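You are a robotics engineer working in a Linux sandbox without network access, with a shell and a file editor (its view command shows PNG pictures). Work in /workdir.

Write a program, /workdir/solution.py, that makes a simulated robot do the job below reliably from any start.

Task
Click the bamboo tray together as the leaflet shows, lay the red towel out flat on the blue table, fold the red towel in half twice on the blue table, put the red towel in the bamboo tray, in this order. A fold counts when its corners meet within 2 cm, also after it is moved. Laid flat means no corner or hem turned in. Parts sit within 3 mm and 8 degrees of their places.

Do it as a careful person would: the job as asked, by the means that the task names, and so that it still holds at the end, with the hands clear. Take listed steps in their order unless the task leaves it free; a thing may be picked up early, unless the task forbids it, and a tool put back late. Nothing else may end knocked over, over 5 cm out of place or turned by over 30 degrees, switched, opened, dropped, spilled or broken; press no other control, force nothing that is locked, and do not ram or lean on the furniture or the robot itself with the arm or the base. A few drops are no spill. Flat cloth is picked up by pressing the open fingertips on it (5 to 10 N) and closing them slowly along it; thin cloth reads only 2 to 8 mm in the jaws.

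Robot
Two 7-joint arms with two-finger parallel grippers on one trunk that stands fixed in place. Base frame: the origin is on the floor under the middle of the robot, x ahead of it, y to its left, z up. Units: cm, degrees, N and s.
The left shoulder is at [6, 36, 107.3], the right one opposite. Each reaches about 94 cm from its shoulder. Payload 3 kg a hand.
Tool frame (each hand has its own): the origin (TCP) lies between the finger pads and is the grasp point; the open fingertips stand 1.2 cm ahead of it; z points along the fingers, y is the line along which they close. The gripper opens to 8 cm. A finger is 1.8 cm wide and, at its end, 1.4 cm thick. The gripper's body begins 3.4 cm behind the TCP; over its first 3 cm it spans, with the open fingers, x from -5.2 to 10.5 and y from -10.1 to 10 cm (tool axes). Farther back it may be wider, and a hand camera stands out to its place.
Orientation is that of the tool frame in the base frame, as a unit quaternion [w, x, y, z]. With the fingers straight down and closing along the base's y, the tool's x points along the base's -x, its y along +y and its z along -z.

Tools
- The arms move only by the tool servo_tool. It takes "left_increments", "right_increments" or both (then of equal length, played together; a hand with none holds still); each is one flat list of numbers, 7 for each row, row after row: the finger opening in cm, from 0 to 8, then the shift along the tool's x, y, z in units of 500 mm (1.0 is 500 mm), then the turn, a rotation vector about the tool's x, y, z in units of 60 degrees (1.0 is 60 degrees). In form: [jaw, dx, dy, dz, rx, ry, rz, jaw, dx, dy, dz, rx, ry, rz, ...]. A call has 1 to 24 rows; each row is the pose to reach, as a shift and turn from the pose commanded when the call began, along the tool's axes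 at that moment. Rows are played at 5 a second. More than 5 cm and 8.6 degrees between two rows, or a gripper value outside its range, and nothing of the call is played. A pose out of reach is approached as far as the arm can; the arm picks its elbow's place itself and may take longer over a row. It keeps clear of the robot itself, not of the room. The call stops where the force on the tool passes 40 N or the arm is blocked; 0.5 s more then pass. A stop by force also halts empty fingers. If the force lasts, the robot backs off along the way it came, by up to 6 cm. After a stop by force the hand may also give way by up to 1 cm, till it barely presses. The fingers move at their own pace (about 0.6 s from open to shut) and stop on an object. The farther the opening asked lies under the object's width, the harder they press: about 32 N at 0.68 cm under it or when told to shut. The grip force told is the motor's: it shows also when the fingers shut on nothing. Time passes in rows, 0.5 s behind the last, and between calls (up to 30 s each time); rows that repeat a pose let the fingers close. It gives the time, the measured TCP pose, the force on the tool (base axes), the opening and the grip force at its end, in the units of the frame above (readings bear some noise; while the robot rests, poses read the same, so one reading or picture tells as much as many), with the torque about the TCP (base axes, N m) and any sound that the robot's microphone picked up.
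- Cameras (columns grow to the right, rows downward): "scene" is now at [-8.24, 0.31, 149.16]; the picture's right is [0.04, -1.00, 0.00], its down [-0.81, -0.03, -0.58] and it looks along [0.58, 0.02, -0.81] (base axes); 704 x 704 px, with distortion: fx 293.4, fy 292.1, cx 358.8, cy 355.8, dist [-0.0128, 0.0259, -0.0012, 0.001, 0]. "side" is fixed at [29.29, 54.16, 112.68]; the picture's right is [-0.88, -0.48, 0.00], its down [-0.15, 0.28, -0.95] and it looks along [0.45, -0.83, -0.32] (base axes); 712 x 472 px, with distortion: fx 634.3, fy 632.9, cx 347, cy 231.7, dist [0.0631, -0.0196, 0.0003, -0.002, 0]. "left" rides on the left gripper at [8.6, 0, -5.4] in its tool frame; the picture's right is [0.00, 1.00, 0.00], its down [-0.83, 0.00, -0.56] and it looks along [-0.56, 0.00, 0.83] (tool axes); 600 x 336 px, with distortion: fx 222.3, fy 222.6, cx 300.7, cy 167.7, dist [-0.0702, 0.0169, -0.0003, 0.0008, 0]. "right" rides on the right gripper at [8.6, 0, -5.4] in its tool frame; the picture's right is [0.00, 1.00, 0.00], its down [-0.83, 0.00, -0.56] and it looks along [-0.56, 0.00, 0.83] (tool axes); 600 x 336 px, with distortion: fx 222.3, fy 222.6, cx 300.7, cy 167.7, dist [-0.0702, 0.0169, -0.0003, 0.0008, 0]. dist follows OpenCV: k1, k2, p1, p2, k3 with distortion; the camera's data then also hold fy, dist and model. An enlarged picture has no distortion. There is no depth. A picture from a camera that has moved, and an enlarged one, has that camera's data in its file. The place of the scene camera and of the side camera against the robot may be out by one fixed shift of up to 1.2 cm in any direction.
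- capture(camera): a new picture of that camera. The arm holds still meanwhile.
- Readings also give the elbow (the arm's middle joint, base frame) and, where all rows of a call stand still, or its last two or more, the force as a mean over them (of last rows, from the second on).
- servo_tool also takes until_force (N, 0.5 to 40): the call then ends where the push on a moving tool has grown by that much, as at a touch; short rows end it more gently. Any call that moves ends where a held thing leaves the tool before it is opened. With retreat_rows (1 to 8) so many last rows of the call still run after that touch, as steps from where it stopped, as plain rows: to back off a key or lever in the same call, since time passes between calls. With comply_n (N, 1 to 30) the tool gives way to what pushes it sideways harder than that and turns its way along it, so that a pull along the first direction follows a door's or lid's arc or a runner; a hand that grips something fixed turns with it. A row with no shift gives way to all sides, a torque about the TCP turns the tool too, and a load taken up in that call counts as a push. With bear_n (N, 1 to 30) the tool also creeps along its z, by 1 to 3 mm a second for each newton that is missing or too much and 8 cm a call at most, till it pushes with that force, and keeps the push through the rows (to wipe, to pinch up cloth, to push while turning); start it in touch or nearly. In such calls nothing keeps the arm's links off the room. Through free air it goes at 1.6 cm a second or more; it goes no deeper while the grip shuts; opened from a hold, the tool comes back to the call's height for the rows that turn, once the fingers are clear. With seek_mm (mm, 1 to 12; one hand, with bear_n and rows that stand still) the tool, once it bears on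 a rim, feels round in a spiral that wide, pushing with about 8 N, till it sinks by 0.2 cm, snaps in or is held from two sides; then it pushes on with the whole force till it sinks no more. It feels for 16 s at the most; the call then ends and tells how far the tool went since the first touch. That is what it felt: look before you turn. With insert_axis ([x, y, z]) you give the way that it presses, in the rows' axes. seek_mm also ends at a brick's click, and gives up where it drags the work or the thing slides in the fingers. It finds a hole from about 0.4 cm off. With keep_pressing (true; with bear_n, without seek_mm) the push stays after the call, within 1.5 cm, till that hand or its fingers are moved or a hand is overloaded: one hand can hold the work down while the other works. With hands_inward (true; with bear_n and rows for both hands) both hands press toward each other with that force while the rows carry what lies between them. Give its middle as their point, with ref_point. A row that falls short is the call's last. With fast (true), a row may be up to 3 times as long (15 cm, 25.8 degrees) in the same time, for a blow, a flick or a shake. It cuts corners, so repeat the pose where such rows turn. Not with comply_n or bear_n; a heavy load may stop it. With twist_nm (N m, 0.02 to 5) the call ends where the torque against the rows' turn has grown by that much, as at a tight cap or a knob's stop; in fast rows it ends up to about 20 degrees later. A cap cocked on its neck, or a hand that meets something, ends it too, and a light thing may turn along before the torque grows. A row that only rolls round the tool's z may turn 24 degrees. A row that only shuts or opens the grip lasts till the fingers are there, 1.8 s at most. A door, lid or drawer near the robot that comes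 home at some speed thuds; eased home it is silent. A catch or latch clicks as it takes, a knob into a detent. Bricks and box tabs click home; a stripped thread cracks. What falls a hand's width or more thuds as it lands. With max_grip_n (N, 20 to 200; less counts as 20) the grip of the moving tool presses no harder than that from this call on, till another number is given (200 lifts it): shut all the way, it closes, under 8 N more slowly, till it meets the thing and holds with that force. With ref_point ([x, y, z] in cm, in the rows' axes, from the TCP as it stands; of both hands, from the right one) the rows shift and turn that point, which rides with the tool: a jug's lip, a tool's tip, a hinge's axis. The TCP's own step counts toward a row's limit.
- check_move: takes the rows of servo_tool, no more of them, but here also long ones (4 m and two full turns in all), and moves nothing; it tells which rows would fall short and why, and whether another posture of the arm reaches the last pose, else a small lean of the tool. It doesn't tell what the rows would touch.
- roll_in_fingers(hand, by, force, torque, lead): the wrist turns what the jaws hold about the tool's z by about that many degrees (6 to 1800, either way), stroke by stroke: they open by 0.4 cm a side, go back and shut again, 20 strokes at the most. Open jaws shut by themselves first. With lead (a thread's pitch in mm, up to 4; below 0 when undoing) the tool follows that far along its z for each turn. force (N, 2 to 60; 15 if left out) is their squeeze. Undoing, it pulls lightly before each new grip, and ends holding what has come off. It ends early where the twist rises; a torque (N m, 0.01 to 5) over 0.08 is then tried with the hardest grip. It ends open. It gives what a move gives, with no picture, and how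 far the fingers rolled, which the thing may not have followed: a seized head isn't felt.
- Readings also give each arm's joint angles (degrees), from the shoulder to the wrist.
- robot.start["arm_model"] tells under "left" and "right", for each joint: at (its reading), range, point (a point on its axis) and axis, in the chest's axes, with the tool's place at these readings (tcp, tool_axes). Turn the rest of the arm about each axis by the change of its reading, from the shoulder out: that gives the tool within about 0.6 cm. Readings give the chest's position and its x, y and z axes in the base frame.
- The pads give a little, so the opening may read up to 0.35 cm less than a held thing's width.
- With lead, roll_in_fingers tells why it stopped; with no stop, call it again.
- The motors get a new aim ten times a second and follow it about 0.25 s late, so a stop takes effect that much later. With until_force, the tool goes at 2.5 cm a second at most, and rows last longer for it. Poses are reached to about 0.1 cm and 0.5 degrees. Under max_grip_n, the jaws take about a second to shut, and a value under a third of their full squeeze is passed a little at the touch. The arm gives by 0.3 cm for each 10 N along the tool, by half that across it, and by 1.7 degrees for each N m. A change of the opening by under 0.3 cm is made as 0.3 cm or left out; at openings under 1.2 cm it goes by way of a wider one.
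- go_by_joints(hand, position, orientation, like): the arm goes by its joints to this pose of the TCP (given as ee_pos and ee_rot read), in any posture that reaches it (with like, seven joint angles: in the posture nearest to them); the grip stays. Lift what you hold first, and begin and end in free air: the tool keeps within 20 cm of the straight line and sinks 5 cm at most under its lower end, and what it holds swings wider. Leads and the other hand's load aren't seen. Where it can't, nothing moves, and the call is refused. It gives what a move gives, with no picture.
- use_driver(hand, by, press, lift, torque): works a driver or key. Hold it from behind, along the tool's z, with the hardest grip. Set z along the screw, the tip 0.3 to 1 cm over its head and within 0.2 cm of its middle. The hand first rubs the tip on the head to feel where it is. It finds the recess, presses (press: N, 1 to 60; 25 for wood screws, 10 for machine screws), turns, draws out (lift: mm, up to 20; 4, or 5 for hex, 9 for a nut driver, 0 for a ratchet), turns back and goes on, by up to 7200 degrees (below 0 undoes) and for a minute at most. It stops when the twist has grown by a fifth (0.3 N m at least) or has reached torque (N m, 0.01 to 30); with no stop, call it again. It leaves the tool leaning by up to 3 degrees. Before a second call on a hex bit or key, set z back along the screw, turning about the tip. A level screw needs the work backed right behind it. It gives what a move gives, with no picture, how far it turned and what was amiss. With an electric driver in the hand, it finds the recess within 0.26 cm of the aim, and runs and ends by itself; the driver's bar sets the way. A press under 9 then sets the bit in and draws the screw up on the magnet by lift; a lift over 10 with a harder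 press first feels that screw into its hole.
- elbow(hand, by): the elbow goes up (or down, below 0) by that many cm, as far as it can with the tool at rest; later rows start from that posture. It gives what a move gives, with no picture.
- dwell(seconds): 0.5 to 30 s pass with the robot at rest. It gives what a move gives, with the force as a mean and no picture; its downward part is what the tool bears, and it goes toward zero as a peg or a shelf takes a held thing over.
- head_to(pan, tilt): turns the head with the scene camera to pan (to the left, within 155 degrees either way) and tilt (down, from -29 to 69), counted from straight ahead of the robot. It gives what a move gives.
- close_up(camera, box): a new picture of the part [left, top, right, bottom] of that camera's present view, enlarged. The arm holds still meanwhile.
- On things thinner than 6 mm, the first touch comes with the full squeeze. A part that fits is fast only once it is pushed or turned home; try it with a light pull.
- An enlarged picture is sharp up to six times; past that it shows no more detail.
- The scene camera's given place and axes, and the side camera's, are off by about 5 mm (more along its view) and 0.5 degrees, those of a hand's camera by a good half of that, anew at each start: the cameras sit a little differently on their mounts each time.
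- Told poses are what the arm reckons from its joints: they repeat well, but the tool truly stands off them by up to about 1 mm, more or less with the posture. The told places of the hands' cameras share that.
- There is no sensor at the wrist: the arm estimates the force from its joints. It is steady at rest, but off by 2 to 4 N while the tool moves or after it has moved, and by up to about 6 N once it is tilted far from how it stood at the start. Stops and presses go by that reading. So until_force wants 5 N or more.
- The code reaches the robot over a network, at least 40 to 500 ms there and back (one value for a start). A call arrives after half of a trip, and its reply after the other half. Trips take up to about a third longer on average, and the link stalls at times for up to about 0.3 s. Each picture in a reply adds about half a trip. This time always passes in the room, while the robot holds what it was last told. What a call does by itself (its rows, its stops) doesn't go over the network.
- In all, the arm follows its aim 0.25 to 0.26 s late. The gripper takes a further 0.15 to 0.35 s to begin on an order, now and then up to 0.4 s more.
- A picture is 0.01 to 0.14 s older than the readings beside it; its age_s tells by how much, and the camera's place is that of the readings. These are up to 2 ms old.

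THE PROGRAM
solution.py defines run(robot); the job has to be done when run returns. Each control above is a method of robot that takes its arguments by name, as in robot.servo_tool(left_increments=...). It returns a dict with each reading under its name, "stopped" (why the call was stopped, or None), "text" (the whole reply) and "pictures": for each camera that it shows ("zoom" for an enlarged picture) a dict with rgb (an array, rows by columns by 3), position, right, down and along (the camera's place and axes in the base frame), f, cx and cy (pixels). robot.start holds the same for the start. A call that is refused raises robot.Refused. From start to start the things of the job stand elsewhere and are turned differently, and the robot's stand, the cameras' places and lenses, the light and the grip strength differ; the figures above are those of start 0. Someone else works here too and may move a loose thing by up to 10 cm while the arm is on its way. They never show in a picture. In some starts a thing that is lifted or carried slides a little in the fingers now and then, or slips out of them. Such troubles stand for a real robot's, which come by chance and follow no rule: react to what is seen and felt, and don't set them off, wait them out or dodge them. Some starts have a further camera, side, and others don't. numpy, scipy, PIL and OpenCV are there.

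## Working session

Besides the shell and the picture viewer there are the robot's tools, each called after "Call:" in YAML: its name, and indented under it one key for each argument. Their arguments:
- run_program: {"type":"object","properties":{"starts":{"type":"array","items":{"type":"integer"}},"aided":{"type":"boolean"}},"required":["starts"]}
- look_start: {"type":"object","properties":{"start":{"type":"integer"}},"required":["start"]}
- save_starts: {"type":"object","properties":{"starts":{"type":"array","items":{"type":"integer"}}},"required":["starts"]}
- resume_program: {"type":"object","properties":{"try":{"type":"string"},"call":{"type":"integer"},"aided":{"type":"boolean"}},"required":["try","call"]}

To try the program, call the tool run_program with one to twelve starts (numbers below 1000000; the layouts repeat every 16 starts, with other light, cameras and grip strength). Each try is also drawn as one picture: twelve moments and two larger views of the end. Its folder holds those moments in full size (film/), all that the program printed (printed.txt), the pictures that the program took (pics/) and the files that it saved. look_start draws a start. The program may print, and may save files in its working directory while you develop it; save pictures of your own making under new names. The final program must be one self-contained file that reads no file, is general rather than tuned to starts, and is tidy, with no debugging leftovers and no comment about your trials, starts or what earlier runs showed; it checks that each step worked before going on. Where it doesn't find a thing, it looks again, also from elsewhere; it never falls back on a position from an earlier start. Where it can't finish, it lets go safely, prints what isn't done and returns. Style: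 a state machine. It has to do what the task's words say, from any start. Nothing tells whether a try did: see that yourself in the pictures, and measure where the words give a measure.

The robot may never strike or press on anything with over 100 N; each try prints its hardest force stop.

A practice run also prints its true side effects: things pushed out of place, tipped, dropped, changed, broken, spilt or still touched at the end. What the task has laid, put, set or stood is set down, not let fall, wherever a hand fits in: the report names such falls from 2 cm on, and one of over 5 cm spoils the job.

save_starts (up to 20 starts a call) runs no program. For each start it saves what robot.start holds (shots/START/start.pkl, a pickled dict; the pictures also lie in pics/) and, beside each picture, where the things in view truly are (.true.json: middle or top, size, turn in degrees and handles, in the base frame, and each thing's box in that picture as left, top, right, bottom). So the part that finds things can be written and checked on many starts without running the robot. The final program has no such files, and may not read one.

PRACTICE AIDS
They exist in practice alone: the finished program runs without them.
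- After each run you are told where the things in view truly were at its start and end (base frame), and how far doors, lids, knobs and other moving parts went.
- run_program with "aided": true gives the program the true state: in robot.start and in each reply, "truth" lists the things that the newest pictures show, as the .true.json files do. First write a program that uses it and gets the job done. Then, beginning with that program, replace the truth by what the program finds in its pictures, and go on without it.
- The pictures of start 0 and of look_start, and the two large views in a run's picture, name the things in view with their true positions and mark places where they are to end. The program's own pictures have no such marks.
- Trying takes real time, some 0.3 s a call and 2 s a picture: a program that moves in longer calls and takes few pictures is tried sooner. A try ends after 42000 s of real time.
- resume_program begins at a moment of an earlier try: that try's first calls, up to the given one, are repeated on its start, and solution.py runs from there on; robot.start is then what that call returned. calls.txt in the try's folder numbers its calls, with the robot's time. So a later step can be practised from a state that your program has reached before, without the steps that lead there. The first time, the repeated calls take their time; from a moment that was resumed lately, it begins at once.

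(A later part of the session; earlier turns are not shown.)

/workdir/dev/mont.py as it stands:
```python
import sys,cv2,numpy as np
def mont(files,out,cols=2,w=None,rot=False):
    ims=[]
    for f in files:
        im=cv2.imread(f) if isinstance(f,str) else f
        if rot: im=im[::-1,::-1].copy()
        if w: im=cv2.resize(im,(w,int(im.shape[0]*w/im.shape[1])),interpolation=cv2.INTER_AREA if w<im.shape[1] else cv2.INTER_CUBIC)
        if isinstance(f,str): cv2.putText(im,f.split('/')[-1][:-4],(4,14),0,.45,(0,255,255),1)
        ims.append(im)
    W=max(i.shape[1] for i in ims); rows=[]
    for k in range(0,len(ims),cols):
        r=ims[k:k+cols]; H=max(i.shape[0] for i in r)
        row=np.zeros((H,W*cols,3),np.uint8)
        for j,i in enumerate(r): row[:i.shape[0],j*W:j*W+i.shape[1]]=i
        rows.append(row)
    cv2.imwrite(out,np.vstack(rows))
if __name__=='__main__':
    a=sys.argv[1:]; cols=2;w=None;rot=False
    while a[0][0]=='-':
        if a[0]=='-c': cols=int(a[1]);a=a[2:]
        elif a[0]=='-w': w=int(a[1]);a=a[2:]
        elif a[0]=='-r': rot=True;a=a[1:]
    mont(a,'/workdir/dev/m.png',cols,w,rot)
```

Call:
run_program:
  starts: [8,24,40,0,16,64]
  aided: true

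```text
start 8: the program ran to its end; ended at 91 s after 54 calls; force stops 1, the hardest at 53 N; side effects: none; picture: runs/011_start8/film.png
truly, at the start (base frame, cm): bamboo tray middle [63.9, -47.9, 75.7], turned -11.0 degrees; back board middle [70.4, -18.9, 76.6], turned -84.0 degrees; name block middle [79.3, -24.4, 76.1], turned 34.0 degrees; black side rail middle [43.3, -19.7, 74.8], turned 38.0 degrees; black side rail middle [61.4, -16.2, 74.8], turned 142.0 degrees; red towel middle [60.0, 10.6, 74.1], its own corners [[48.7, -18.4, 74.1], [82.8, -10.1, 74.1], [71.3, 38.5, 74.1], [36.8, 30.2, 74.1]], 100% lying open; blue table top [71.5, -15.0, 74.0], turned -90.0 degrees; bamboo tray top [63.9, -47.9, 74.6], turned -11.0 degrees
truly, at the end (base frame, cm): bamboo tray middle [63.9, -47.9, 75.7], turned -11.0 degrees; back board middle [70.4, -18.9, 76.6], turned -84.0 degrees; name block middle [79.3, -24.4, 76.1], turned 34.0 degrees; black side rail middle [43.3, -19.7, 74.8], turned 38.0 degrees; black side rail middle [60.2, -18.5, 74.8], turned 135.0 degrees; red towel middle [42.6, 4.4, 74.6], its own corners [[36.1, 16.3, 75.4], [36.4, 15.9, 74.1], [38.5, 15.7, 74.1], [36.8, 16.8, 75.1]], 24% lying open; blue table top [71.5, -15.0, 74.0], turned -90.0 degrees; bamboo tray top [63.9, -47.9, 74.6], turned -11.0 degrees

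start 24: the program crashed; ended at 73 s after 34 calls; force stops 0; side effects: none; picture: runs/011_start24/film.png
truly, at the start (base frame, cm): bamboo tray middle [63.9, -48.0, 75.7], turned -11.0 degrees; back board middle [70.4, -19.0, 76.6], turned -84.0 degrees; name block middle [79.3, -24.4, 76.1], turned 34.0 degrees; black side rail middle [43.3, -19.8, 74.8], turned 38.0 degrees; black side rail middle [61.4, -16.3, 74.8], turned 142.0 degrees; red towel middle [60.0, 10.5, 74.1], its own corners [[48.7, -18.4, 74.1], [82.8, -10.2, 74.1], [71.3, 38.5, 74.1], [36.9, 30.1, 74.1]], 100% lying open; blue table top [71.5, -15.0, 74.0], turned -90.0 degrees; bamboo tray top [63.9, -48.0, 74.6], turned -11.0 degrees
truly, at the end (base frame, cm): bamboo tray middle [63.9, -48.0, 75.7], turned -11.0 degrees; back board middle [70.4, -19.0, 76.6], turned -84.0 degrees; name block middle [79.3, -24.4, 76.1], turned 34.0 degrees; black side rail middle [45.8, -19.8, 74.8], turned 37.0 degrees; black side rail middle [60.2, -18.2, 74.8], turned 135.0 degrees; red towel middle [65.2, 5.2, 75.5], its own corners [[75.8, -1.9, 74.1], [68.6, 12.8, 74.8], [71.4, 9.6, 75.5], [55.8, 20.0, 74.1]], 29% lying open; blue table top [71.5, -15.0, 74.0], turned -90.0 degrees; bamboo tray top [63.9, -48.0, 74.6], turned -11.0 degrees; leaflet middle [95.4, -20.0, 87.3], turned -90.0 degrees
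Traceback (most recent call last):
  File "solution.py", line 217, in run
    path(b,P((xl+18,74+14.5,th/2),(xl+grip+3,78.5,th),(xl+grip,75.7,th)),step=2.5); joints(b,'back'); widths(b,LR,'back')
    ~~~~^^^^^^^^^^^^^^^^^^^^^^^^^^^^^^^^^^^^^^^^^^^^^^^^^^^^^^^^^^^^^^^^^^^^^^^^^^
  File "solution.py", line 166, in path
    b.rows({h:seq[h][k:k+24] for h in plan},**kw); note(b)
    ~~~~~~^^^^^^^^^^^^^^^^^^^^^^^^^^^^^^^^^^^^^^^
  File "solution.py", line 42, in rows
    s.last=s.r.servo_tool(**args,**kw)
           ~~~~~~~~~~~~~~^^^^^^^^^^^^^
Refused: row 1 steps farther than a row can; nothing moved

start 40: the program crashed; ended at 67 s after 34 calls; force stops 0; side effects: none; picture: runs/011_start40/film.png
truly, at the start (base frame, cm): bamboo tray middle [63.9, -47.9, 75.7], turned -11.0 degrees; back board middle [70.4, -18.9, 76.6], turned -84.0 degrees; name block middle [79.3, -24.4, 76.1], turned 34.0 degrees; black side rail middle [43.3, -19.7, 74.8], turned 38.0 degrees; black side rail middle [61.4, -16.2, 74.8], turned 142.0 degrees; red towel middle [60.0, 10.6, 74.1], its own corners [[48.7, -18.4, 74.1], [82.8, -10.1, 74.1], [71.3, 38.5, 74.1], [36.8, 30.2, 74.1]], 100% lying open; blue table top [71.5, -15.0, 74.0], turned -90.0 degrees; bamboo tray top [63.9, -47.9, 74.6], turned -11.0 degrees
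truly, at the end (base frame, cm): bamboo tray middle [63.9, -47.9, 75.7], turned -11.0 degrees; back board middle [70.4, -18.9, 76.6], turned -84.0 degrees; name block middle [79.3, -24.4, 76.1], turned 34.0 degrees; black side rail middle [43.3, -19.7, 74.8], turned 38.0 degrees; black side rail middle [60.5, -17.8, 74.8], turned 134.0 degrees; red towel middle [65.8, 7.5, 75.6], its own corners [[76.0, 1.6, 74.1], [68.7, 14.8, 74.6], [73.3, 13.7, 74.3], [56.4, 20.6, 74.1]], 27% lying open; blue table top [71.5, -15.0, 74.0], turned -90.0 degrees; bamboo tray top [63.9, -47.9, 74.6], turned -11.0 degrees; leaflet middle [95.4, -20.0, 87.3], turned -90.0 degrees
Traceback (most recent call last):
  File "solution.py", line 217, in run
    path(b,P((xl+18,74+14.5,th/2),(xl+grip+3,78.5,th),(xl+grip,75.7,th)),step=2.5); joints(b,'back'); widths(b,LR,'back')
    ~~~~^^^^^^^^^^^^^^^^^^^^^^^^^^^^^^^^^^^^^^^^^^^^^^^^^^^^^^^^^^^^^^^^^^^^^^^^^^
  File "solution.py", line 166, in path
    b.rows({h:seq[h][k:k+24] for h in plan},**kw); note(b)
    ~~~~~~^^^^^^^^^^^^^^^^^^^^^^^^^^^^^^^^^^^^^^^
  File "solution.py", line 42, in rows
    s.last=s.r.servo_tool(**args,**kw)
           ~~~~~~~~~~~~~~^^^^^^^^^^^^^
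Refused: row 1 steps farther than a row can; nothing moved

start 0: the program crashed; ended at 48 s after 23 calls; force stops 0; side effects: none; picture: runs/011_start0/film.png
truly, at the start (base frame, cm): bamboo tray middle [73.0, -53.0, 75.7], turned -104.0 degrees; back board middle [76.8, -27.6, 76.6], turned -92.0 degrees; name block middle [67.9, -29.5, 76.1], turned -69.0 degrees; black side rail middle [76.1, -12.9, 74.8], turned -117.0 degrees; black side rail middle [51.1, -20.6, 74.8], turned -170.0 degrees; red towel middle [68.8, 11.5, 74.1], its own corners [[49.5, -12.9, 74.1], [84.3, -14.3, 76.0], [87.9, 34.9, 74.1], [52.5, 37.0, 74.1]], 100% lying open; blue table top [81.5, -15.0, 74.0], turned -90.0 degrees; bamboo tray top [73.0, -53.0, 74.6], turned -104.0 degrees
truly, at the end (base frame, cm): bamboo tray middle [73.0, -53.0, 75.7], turned -104.0 degrees; back board middle [76.8, -27.6, 76.6], turned -92.0 degrees; name block middle [67.9, -29.5, 76.1], turned -69.0 degrees; black side rail middle [76.1, -12.9, 74.8], turned -117.0 degrees; black side rail middle [51.1, -20.6, 74.8], turned -170.0 degrees; red towel middle [61.3, 10.6, 74.2], its own corners [[42.9, 22.0, 73.2], [78.3, 22.8, 74.1], [79.2, 22.5, 74.1], [43.6, 22.6, 74.0]], 53% lying open; blue table top [81.5, -15.0, 74.0], turned -90.0 degrees; bamboo tray top [73.0, -53.0, 74.6], turned -104.0 degrees
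Traceback (most recent call last):
  File "solution.py", line 210, in run
    scoop(b,x0,{h:xe for h in LR},ys,th)
    ~~~~~^^^^^^^^^^^^^^^^^^^^^^^^^^^^^^^
  File "solution.py", line 183, in scoop
    b.rows({h:[(float(v),*tip(h,x0-0.35,ys[h],74.7,th,u)) for v,u in zip(ws,[w]+ws)] for h in LR}); note(b); widths(b,LR,'clamped')
    ~~~~~~^^^^^^^^^^^^^^^^^^^^^^^^^^^^^^^^^^^^^^^^^^^^^^^^^^^^^^^^^^^^^^^^^^^^^^^^^^^^^^^^^^^^^^^^
  File "solution.py", line 42, in rows
    s.last=s.r.servo_tool(**args,**kw)
           ~~~~~~~~~~~~~~^^^^^^^^^^^^^
Refused: row 1 steps farther than a row can; nothing moved

start 16: the program crashed; ended at 70 s after 33 calls; force stops 0; side effects: none; picture: runs/011_start16/film.png
truly, at the start (base frame, cm): bamboo tray middle [72.9, -53.0, 75.7], turned -104.0 degrees; back board middle [76.8, -27.6, 76.6], turned -92.0 degrees; name block middle [67.9, -29.5, 76.1], turned -69.0 degrees; black side rail middle [76.1, -12.9, 74.8], turned -117.0 degrees; black side rail middle [51.1, -20.6, 74.8], turned -170.0 degrees; red towel middle [68.8, 11.5, 74.1], its own corners [[49.5, -12.9, 74.1], [84.3, -14.3, 76.0], [87.9, 34.8, 74.1], [52.5, 37.0, 74.1]], 100% lying open; blue table top [81.5, -15.0, 74.0], turned -90.0 degrees; bamboo tray top [72.9, -53.0, 74.6], turned -104.0 degrees; leaflet middle [96.3, -13.4, 87.3], turned -94.0 degrees
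truly, at the end (base frame, cm): bamboo tray middle [72.9, -53.0, 75.7], turned -104.0 degrees; back board middle [76.8, -27.6, 76.6], turned -92.0 degrees; name block middle [67.9, -29.5, 76.1], turned -69.0 degrees; black side rail middle [76.1, -12.9, 74.8], turned -117.0 degrees; black side rail middle [51.1, -20.6, 74.8], turned -170.0 degrees; red towel middle [61.4, 10.7, 74.2], its own corners [[43.2, 22.1, 73.4], [78.5, 22.9, 74.1], [79.2, 22.7, 74.2], [43.7, 22.8, 74.0]], 53% lying open; blue table top [81.5, -15.0, 74.0], turned -90.0 degrees; bamboo tray top [72.9, -53.0, 74.6], turned -104.0 degrees; leaflet middle [96.3, -13.4, 87.3], turned -94.0 degrees
Traceback (most recent call last):
  File "solution.py", line 218, in run
    b.zoom('left',[x0,ys['left'],75],7)
    ~~~~~~^^^^^^^^^^^^^^^^^^^^^^^^^^^^^
  File "solution.py", line 55, in zoom
    r=s.r.close_up(camera=cam,box=box)
Refused: -148 is not a number from 0 to 600

start 64: the program ran to its end; ended at 102 s after 54 calls; force stops 2, the hardest at 75 N; side effects: none; picture: runs/011_start64/film.png
truly, at the start (base frame, cm): bamboo tray middle [73.0, -53.0, 75.7], turned -104.0 degrees; back board middle [76.8, -27.6, 76.6], turned -92.0 degrees; name block middle [67.9, -29.5, 76.1], turned -69.0 degrees; black side rail middle [76.1, -12.9, 74.8], turned -117.0 degrees; black side rail middle [51.1, -20.6, 74.8], turned -170.0 degrees; red towel middle [68.8, 11.5, 74.1], its own corners [[49.5, -12.9, 74.1], [84.3, -14.3, 76.0], [87.9, 34.9, 74.1], [52.5, 37.0, 74.1]], 100% lying open; blue table top [81.5, -15.0, 74.0], turned -90.0 degrees; bamboo tray top [73.0, -53.0, 74.6], turned -104.0 degrees
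truly, at the end (base frame, cm): bamboo tray middle [73.0, -53.0, 75.7], turned -104.0 degrees; back board middle [76.8, -27.6, 76.6], turned -92.0 degrees; name block middle [67.9, -29.5, 76.1], turned -69.0 degrees; black side rail middle [76.1, -12.9, 74.8], turned -117.0 degrees; black side rail middle [51.1, -20.6, 74.8], turned -170.0 degrees; red towel middle [56.0, 12.1, 74.6], its own corners [[49.6, 23.5, 74.6], [47.5, 23.1, 74.1], [49.9, 23.1, 74.1], [51.0, 24.0, 74.6]], 27% lying open; blue table top [81.5, -15.0, 74.0], turned -90.0 degrees; bamboo tray top [73.0, -53.0, 74.6], turned -104.0 degrees
```

```bash
cd /workdir; cat runs/010_start8/log.txt | cut -c1-330; for i in 24 40 0 16 64; do grep -E 'start |GAP|!!|clamped|overhang' runs/010_start$i/log.txt | cut -c1-250; done
```

```text
cat: runs/010_start8/log.txt: No such file or directory
grep: runs/010_start24/log.txt: No such file or directory
grep: runs/010_start40/log.txt: No such file or directory
grep: runs/010_start0/log.txt: No such file or directory
grep: runs/010_start16/log.txt: No such file or directory
grep: runs/010_start64/log.txt: No such file or directory
```

```bash
cd /workdir; cat runs/011_start8/log.txt | cut -c1-330; for i in 24 40 0 16 64; do grep -E 'start |GAP|!!|clamped|overhang' runs/011_start$i/log.txt | cut -c1-290; done; python dev/mont.py -c 5 -w 380 runs/011_start8/pics/*zoom.png
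```

```text
start 8 (40, 2.8)
flat [[48.7, -18.4, 74.1], [82.8, -10.1, 74.1], [71.3, 38.5, 74.1], [36.8, 30.2, 74.1]] 76.0 1.0
pinch 7.0 [('left', [74.64, 13.62, 75.48], 0.23, 28.4), ('right', [45.25, 6.55, 75.57], 0.32, 3.1)]
at start [('left', 0.23, 27.6, [1.1, 1.9, 0.3]), ('right', 0.26, 28.5, [0.9, 1.2, -1.4])] None []
laid [('left', 0.23, 27.9, [1.5, 1.7, -0.5]), ('right', 0.26, 28.1, [0.0, 0.6, -0.1])] None []
fold1 [[33.0, 14.9, 73.2], [68.4, 15.5, 74.1], [69.1, 15.3, 74.2], [33.6, 15.4, 74.0]] 75.8 0.52
GAP1 [-0.6 -0.5 -0.8] [-0.7  0.2 -0.1]
hover t 45.9 [([32.91, 13.15, 86.66], [26, -7, 18, 165, -109, 26, 57], 5.34), ([33.14, -7.23, 86.6], [136, -15, -86, 159, -102, 44, 50], 5.25)]
scooped t 48.9 [([37.4, 12.96, 77.22], [24, 18, 15, 153, -128, 36, 73], 5.34), ([37.41, -7.24, 77.3], [151, -55, -114, 152, -128, 73, 45], 5.25)]
 towel [[35.3, 14.2, 77.0], [68.4, 15.5, 74.1], [69.1, 15.3, 74.2], [36.8, 14.3, 78.8]] 78.8 0.51
clamped [('left', 0.29, 27.8, [4.4, 2.0, 8.8]), ('right', 0.29, 27.8, [3.4, -0.4, 7.9])] None []
 towel [[33.5, 13.8, 77.5], [67.5, 15.6, 74.1], [68.2, 15.4, 74.2], [34.0, 14.3, 77.6]] 77.6 0.51
 towel [[33.5, 13.8, 77.5], [67.5, 15.6, 74.1], [68.2, 15.4, 74.2], [34.0, 14.3, 77.6]] 77.6 0.51
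up t 54.8 [([35.65, 12.86, 99.43], [52, -24, -14, 155, -8, 49, -46], 0.29), ([35.67, -7.18, 99.6], [124, -65, -72, 144, -60, 80, -1], 0.29)]
up [[35.4, 13.7, 102.1], [48.4, 15.8, 74.1], [49.1, 15.7, 74.2], [35.8, 14.3, 101.6]] 102.1 0.24
off [[31.2, 13.8, 105.4], [38.5, 15.9, 74.1], [39.2, 15.8, 74.2], [31.6, 14.4, 105.0]] 105.4 0.16
out t 61.4 [([64.62, 13.06, 81.17], [38, 37, -17, 108, 18, 37, -80], 0.29), ([64.67, -7.18, 81.21], [150, -76, -108, 97, -77, 71, -27], 0.26)]
out [[64.2, 13.9, 83.8], [38.6, 15.9, 74.1], [40.6, 15.7, 74.1], [64.7, 14.5, 83.4]] 83.8 0.4
E2 overhang -3.1000000000000014 dy 1.6000000000000014 grip 2.8500000000000014
back t 65.8 [([41.61, 14.5, 76.64], [37, 21, -3, 147, -135, 30, 78], 0.29), ([41.62, -5.54, 76.63], [151, -60, -115, 145, -130, 73, 39], 0.29)]
back [('left', 0.29, 28.1, [1.9, 1.3, 0.1]), ('right', 0.29, 28.4, [0.8, 0.3, 0.7])] None []
 towel [[39.4, 15.4, 78.1], [38.6, 15.9, 74.1], [40.7, 15.7, 74.1], [40.1, 15.9, 78.4]] 78.4 0.24
fold2 [[38.3, 16.2, 75.4], [38.5, 15.9, 74.1], [40.7, 15.7, 74.1], [39.0, 16.7, 75.1]] 77.9 0.24
GAP2 [1.3, 2.8, 2.2, 0.9, 1.4, 2.2]
 towel [[38.3, 16.2, 75.4], [38.5, 15.9, 74.1], [40.7, 15.7, 74.1], [39.0, 16.7, 75.1]] 77.9 0.24
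 towel [[38.3, 16.2, 75.4], [38.5, 15.9, 74.1], [40.7, 15.7, 74.1], [39.0, 16.7, 75.1]] 77.9 0.24
hover t 72.8 [([38.4, 13.91, 86.63], [39, -2, -4, 158, -117, 24, 57], 5.28), ([38.34, -5.93, 86.55], [139, -53, -94, 154, -116, 74, 35], 5.28)]
   !! 74.7 stopped in row 7 (left hand): the force on the tool passed its limit at 53 N (the readings are from after the stop); the commanded pose is now the measured one []
scooped t 74.7 [([38.22, 13.85, 77.56], [42, 17, -3, 152, -132, 31, 78], 5.25), ([38.29, -5.86, 77.55], [152, -58, -113, 150, -128, 74, 43], 5.28)]
 towel [[38.3, 16.2, 75.4], [38.5, 15.9, 74.1], [40.7, 15.7, 74.1], [39.0, 16.7, 75.1]] 77.9 0.24
clamped [('left', 0.0, 19.3, [1.4, 1.9, 3.8]), ('right', 0.0, 19.7, [0.9, 1.7, 2.5])] None []
 towel [[38.3, 16.2, 75.4], [38.5, 15.9, 74.1], [40.7, 15.7, 74.1], [39.0, 16.7, 75.1]] 77.9 0.24
 towel [[38.3, 16.2, 75.4], [38.5, 15.9, 74.1], [40.7, 15.7, 74.1], [39.0, 16.7, 75.1]] 77.9 0.24
carried [[38.3, 16.2, 75.4], [38.5, 15.9, 74.1], [40.7, 15.7, 74.1], [39.0, 16.7, 75.1]] 77.9 0.24
laid [('left', 0.0, 19.6, [2.7, 1.9, 0.7]), ('right', 0.0, 20.2, [0.8, -0.3, 0.5])] None []
end [[36.1, 16.3, 75.4], [36.4, 15.9, 74.1], [38.5, 15.7, 74.1], [36.8, 16.8, 75.1]] 77.9 0.24
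GAP3 [1.4, 2.8, 2.1, 0.9, 1.4, 2.3]
start 24 (30, 2.8)
at start [('left', 0.24, 27.0, [0.1, -1.9, 0.2]), ('right', 0.0, 14.7, [0.0, 1.0, 0.9])] None []
GAP1 [ 20.  -21.9   0. ] [-2.8  3.2 -0.7]
clamped [('left', 0.0, 21.3, [1.7, 0.0, 0.8]), ('right', 0.0, 21.6, [-1.1, 1.6, 2.5])] None []
   !! 71.7 None ['right hand out of reach, approached as far as the arm can: row 11 (row 11: joint 1 at its end (1 is at the shoulder); short by 0.6 cm and 0.0 degrees)']
E2 overhang -33.5 dy 2.1499999999999986 grip -29.65
   !! 72.6 None ['right hand out of reach, approached as far as the arm can: row 1 (row 1: joint 1 at its end (1 is at the shoulder); short by 1.8 cm and 3.0 degrees)']
start 40 (40, 2.0)
at start [('left', 0.22, 27.0, [-0.2, -1.3, -1.5]), ('right', 0.0, 14.8, [-1.7, 1.5, -0.7])] None []
GAP1 [ 19.6 -19.    0. ] [-4.6  1.1  0.3]
clamped [('left', 0.0, 19.3, [1.9, 0.0, 0.1]), ('right', 0.0, 21.5, [-0.4, 0.4, 1.2])] None []
   !! 66.4 None ['right hand out of reach, approached as far as the arm can: row 11 (row 11: joint 1 at its end (1 is at the shoulder); short by 2.4 cm and 0.0 degrees)']
E2 overhang -34.5 dy 3.1499999999999986 grip -30.050000000000004
   !! 67.3 None ['right hand out of reach, approached as far as the arm can: row 1 (row 1: joint 1 at its end (1 is at the shoulder); short by 2.0 cm and 3.0 degrees)']
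start 0 (40, 2.8)
at start [('left', 0.27, 5.9, [-0.8, 0.4, 0.9]), ('right', 0.24, 32.0, [0.7, 0.1, -2.7])] None []
GAP1 [-0.7 -0.6 -0.8] [-0.9  0.3  0. ]
   !! 47.1 None ['left hand out of reach, approached as far as the arm can: row 1 (row 1: joint 6 at its end (1 is at the shoulder); short by 1.8 cm and 0.0 degrees)']
start 16 (30, 2.8)
at start [('left', 0.22, 37.7, [-0.2, 1.6, 0.6]), ('right', 0.27, 11.7, [-0.8, 0.1, -0.1])] None []
GAP1 [-0.7 -0.6 -0.8] [-0.7  0.2 -0.1]
   !! 57.0 None ['left hand out of reach, approached as far as the arm can: row 5 (row 5: joint 6 at its end (1 is at the shoulder); short by 0.7 cm and 0.0 degrees)']
   !! 59.2 None ['left hand out of reach, approached as far as the arm can: row 7 (row 7: joint 6 at its end (1 is at the shoulder); short by 0.5 cm and 0.0 degrees)']
clamped [('left', 0.0, 27.4, [1.6, 2.5, 2.4]), ('right', 0.0, 27.6, [1.8, -0.5, -0.2])] None ['left hand out of reach, approached as far as the arm can: row 7 (row 7: joint 6 at its end (1 is at the shoulder); short by 0.5 cm and 0.0 degrees)']
E2 overhang -32.349999999999994 dy 0.3499999999999961 grip 2.6999999999999957
   !! 70.1 None ['right hand out of reach, approached as far as the arm can: row 3 (row 3: the arm is stretched; short by 2.4 cm and 1.0 degrees)']
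start 64 (50, 2.8)
at start [('left', 0.22, 25.8, [0.6, 0.2, -1.0]), ('right', 0.24, 25.7, [-2.2, 0.3, -0.3])] None []
GAP1 [-0.6 -0.5 -0.8] [-0.8  0.2 -0.1]
clamped [('left', 0.29, 25.6, [10.1, 1.9, 17.1]), ('right', 0.26, 25.9, [6.1, 1.7, 15.1])] None []
E2 overhang -3.799999999999997 dy 1.700000000000001 grip 2.8500000000000014
   !! 71.7 stopped in row 14 (left hand): the force on the tool passed its limit at 75 N (the readings are from after the stop); the commanded pose is now the measured one []
GAP2 [2.3, 0.8, 2.5, 1.5, 3.7, 1.5]
   !! 82.9 stopped in row 7 (right hand): the force on the tool passed its limit at 54 N (the readings are from after the stop); the commanded pose is now the measured one []
clamped [('left', 0.0, 18.9, [8.8, -0.5, 19.5]), ('right', 0.0, 17.8, [2.0, 2.3, 14.3])] None []
GAP3 [2.2, 0.7, 2.4, 1.5, 3.6, 1.5]
```

View /workdir/dev/m.png

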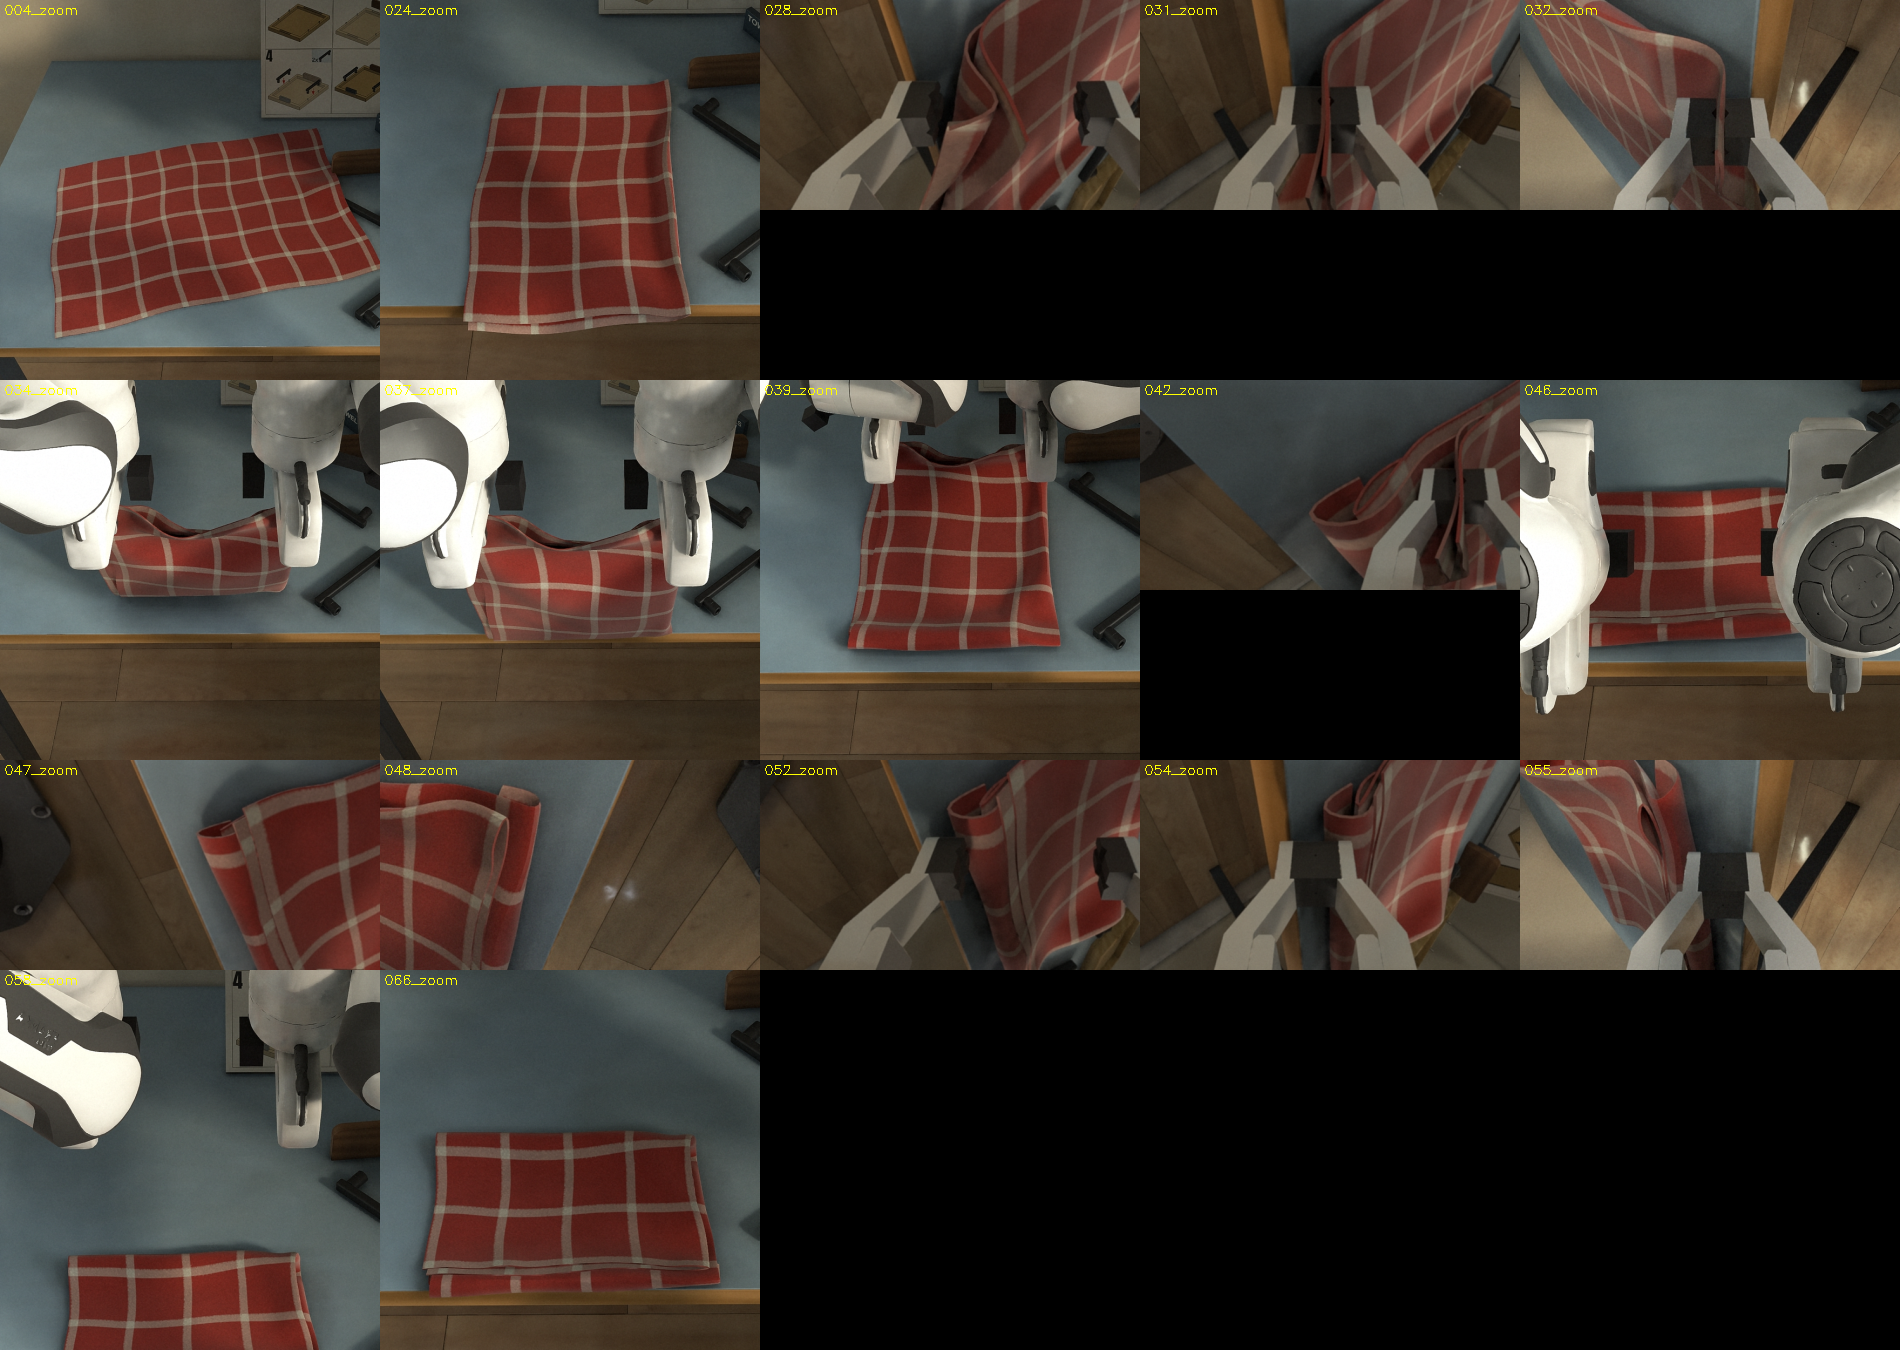

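```bash
cd /workdir; for i in 24 40 0 16 64; do grep -E 'pinch|hover|scooped' runs/011_start$i/log.txt | cut -c1-290; done; cat runs/011_start24/calls.txt | head -20 | cut -c1-200; grep -h pinch runs/008_start*/log.txt | grep -v '^  ' | cut -c1-200;  grep -h 'at start' runs/008_start*/log.txt | cut -c1-200
```

```text
pinch 11.2 [('left', [74.71, 13.54, 75.48], 0.24, 27.0), ('right', [45.12, 6.47, 75.6], 0.0, 14.7)]
hover t 51.0 [([34.95, 6.81, 86.78], [27, 0, 17, 155, -86, 20, 36], 6.79), ([34.9, -13.4, 86.75], [78, -7, -45, 162, -99, 21, 38], 6.79)]
scooped t 53.8 [([38.57, 6.91, 77.46], [23, 22, 17, 143, -110, 26, 55], 6.79), ([38.49, -13.35, 77.45], [66, 22, -30, 145, -134, 11, 83], 6.79)]
pinch 7.6 [('left', [74.69, 13.58, 75.49], 0.22, 26.8), ('right', [45.12, 6.51, 75.56], 0.0, 15.0)]
hover t 45.7 [([34.46, 8.94, 86.44], [38, -1, 9, 158, -103, 29, 54], 5.32), ([34.56, -11.35, 86.56], [103, -7, -60, 162, -107, 34, 52], 5.3)]
scooped t 49.2 [([37.43, 8.97, 77.33], [37, 20, 8, 148, -121, 34, 71], 5.32), ([37.32, -11.37, 77.3], [84, 24, -38, 148, -130, 20, 90], 5.3)]
pinch 7.3 [('left', [83.75, 10.34, 75.6], 0.27, 5.6), ('right', [53.52, 11.94, 75.55], 0.24, 32.1)]
hover t 46.2 [([42.97, 20.27, 86.49], [-76, -31, 112, 171, -1, -33, -42], 5.27), ([42.92, -0.13, 86.65], [22, 14, 25, 139, -96, 33, 42], 5.24)]
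scooped t 47.1 [([43.0, 20.21, 86.55], [-76, -31, 111, 171, -2, -32, -42], 5.27), ([42.89, -0.11, 84.97], [22, 17, 24, 138, -99, 34, 45], 5.24)]
pinch 11.2 [('left', [83.56, 10.45, 75.55], 0.22, 37.4), ('right', [53.45, 12.02, 75.53], 0.27, 12.3)]
hover t 55.3 [([44.14, 20.3, 86.74], [-76, -21, 102, 167, -17, -19, -41], 6.83), ([44.2, 0.12, 86.79], [20, 15, 23, 137, -80, 25, 24], 6.83)]
scooped t 57.0 [([44.33, 20.25, 78.61], [-110, -34, 141, 162, -3, -33, -47], 6.83), ([44.25, 0.05, 77.89], [23, 30, 19, 130, -98, 27, 41], 6.83)]
pinch 7.2 [('left', [83.69, 10.27, 75.56], 0.37, 2.7), ('right', [53.54, 12.02, 75.59], 0.24, 26.6)]
hover t 51.0 [([42.14, 20.24, 86.38], [12, -1, 16, 160, -139, 32, 72], 4.42), ([42.23, -0.07, 86.41], [-7, 25, 59, 142, -111, 56, 50], 4.44)]
scooped t 54.0 [([46.61, 20.2, 77.21], [10, 22, 14, 150, -149, 44, 78], 4.47), ([46.54, -0.13, 77.2], [0, 43, 46, 132, -125, 62, 52], 4.49)]
hover t 81.0 [([48.66, 21.35, 86.48], [-22, 7, 41, 152, -145, 31, 68], 4.49), ([48.64, 1.54, 86.51], [8, 25, 39, 132, -110, 48, 47], 4.49)]
scooped t 82.9 [([48.56, 21.31, 77.56], [-18, 27, 36, 149, -151, 48, 66], 4.33), ([48.37, 1.53, 77.63], [13, 39, 34, 127, -120, 54, 54], 4.42)]
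1 2.8 s servo_tool
2 3.9 s head_to
3 4.0 s capture
4 4.1 s close_up
5 7.9 s servo_tool
6 10.9 s servo_tool
7 13.1 s servo_tool
8 14.8 s servo_tool
9 26.0 s servo_tool
10 28.4 s servo_tool
11 30.3 s servo_tool
12 34.3 s servo_tool
13 35.3 s servo_tool
14 36.5 s servo_tool
15 37.6 s servo_tool
16 39.8 s servo_tool
17 41.6 s servo_tool
18 45.7 s servo_tool
19 45.8 s close_up
20 51.0 s servo_tool
pinch 2.4 [('left', [78.95, 24.24, 75.52], 0.22, 39.8), ('right', [48.41, 24.49, 75.59], 0.26, 39.9)]
pinch 11.3 [('left', [78.84, 24.24, 75.44], 0.0, 25.9), ('right', [48.28, 24.44, 75.63], 0.27, 10.9)]
pinch 11.3 [('left', [78.89, 24.28, 75.52], 0.45, 4.8), ('right', [48.41, 24.45, 75.58], 0.26, 31.4)]
pinch 2.4 [('left', [78.98, 24.32, 75.45], 0.23, 32.6), ('right', [48.37, 24.42, 75.55], 0.23, 32.3)]
pinch 7.7 [('left', [78.91, 24.26, 75.52], 0.22, 37.7), ('right', [48.28, 24.4, 75.54], 0.24, 39.2)]
pinch 3.5 [('left', [78.93, 24.33, 75.4], 0.23, 34.6), ('right', [48.26, 24.44, 75.56], 0.23, 35.1)]
pinch 11.5 [('left', [78.71, 24.31, 75.48], 0.0, 23.3), ('right', [48.28, 24.47, 75.58], 0.35, 4.6)]
pinch 3.7 [('left', [78.9, 24.24, 75.53], 0.23, 31.3), ('right', [48.34, 24.42, 75.51], 0.26, 31.0)]
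pinch 7.7 [('left', [78.86, 24.39, 75.56], 0.24, 23.6), ('right', [48.3, 24.46, 75.59], 0.35, 2.6)]
pinch 3.2 [('left', [78.83, 24.24, 75.46], 0.23, 32.8), ('right', [48.26, 24.41, 75.57], 0.23, 32.9)]
pinch 7.6 [('left', [78.91, 24.22, 75.54], 0.23, 32.6), ('right', [48.45, 24.48, 75.58], 0.34, 3.7)]
pinch 5.2 [('left', [78.9, 24.25, 75.49], 0.23, 34.1), ('right', [48.29, 24.4, 75.57], 0.23, 34.1)]
at start [('left', 0.22, 40.5, [1.2, -0.1, 0.3]), ('right', 0.26, 40.0, [-0.1, -1.6, -0.7])] None []
at start [('left', 0.0, 26.6, [-0.7, 1.2, 1.4]), ('right', 0.27, 10.6, [0.9, -0.3, -0.9])] None []
at start [('left', 0.16, 32.2, [1.3, -0.2, 0.4]), ('right', 0.26, 32.0, [-0.7, 0.4, -0.3])] None []
at start [('left', 0.23, 32.7, [1.2, -0.9, -0.7]), ('right', 0.23, 32.9, [-0.1, -0.8, -0.6])] None []
at start [('left', 0.22, 38.0, [0.3, 0.6, -0.3]), ('right', 0.24, 39.0, [0.5, -0.6, 0.4])] None []
at start [('left', 0.23, 35.1, [-0.8, -2.0, -2.0]), ('right', 0.23, 34.6, [2.2, -0.2, 0.3])] None []
at start [('left', 0.0, 23.1, [-1.8, -1.6, -0.3]), ('right', 0.23, 36.5, [-2.7, 2.3, -2.4])] None []
at start [('left', 0.23, 31.0, [0.3, 1.1, 0.0]), ('right', 0.23, 31.2, [1.0, 0.1, 0.6])] None []
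at start [('left', 0.23, 22.7, [-1.0, 0.7, -1.3]), ('right', 0.25, 22.9, [0.2, 1.9, -0.8])] None []
at start [('left', 0.23, 33.1, [2.4, 1.5, -1.9]), ('right', 0.23, 32.3, [-0.5, -0.4, -0.7])] None []
at start [('left', 0.23, 32.8, [-0.6, -0.2, 0.3]), ('right', 0.23, 33.4, [0.6, 0.3, -4.3])] None []
at start [('left', 0.23, 34.1, [-1.4, 0.6, -0.5]), ('right', 0.23, 34.2, [1.5, 1.4, -0.5])] None []
```

```bash
cd /workdir; ls runs/005_start36/pics/*zoom.png; python dev/mont.py -c 3 -w 620 $(ls runs/005_start36/pics/*zoom.png | head -9)
```

```text
runs/005_start36/pics/004_zoom.png
runs/005_start36/pics/006_zoom.png
runs/005_start36/pics/009_zoom.png
runs/005_start36/pics/017_zoom.png
runs/005_start36/pics/018_zoom.png
runs/005_start36/pics/021_zoom.png
runs/005_start36/pics/023_zoom.png
```

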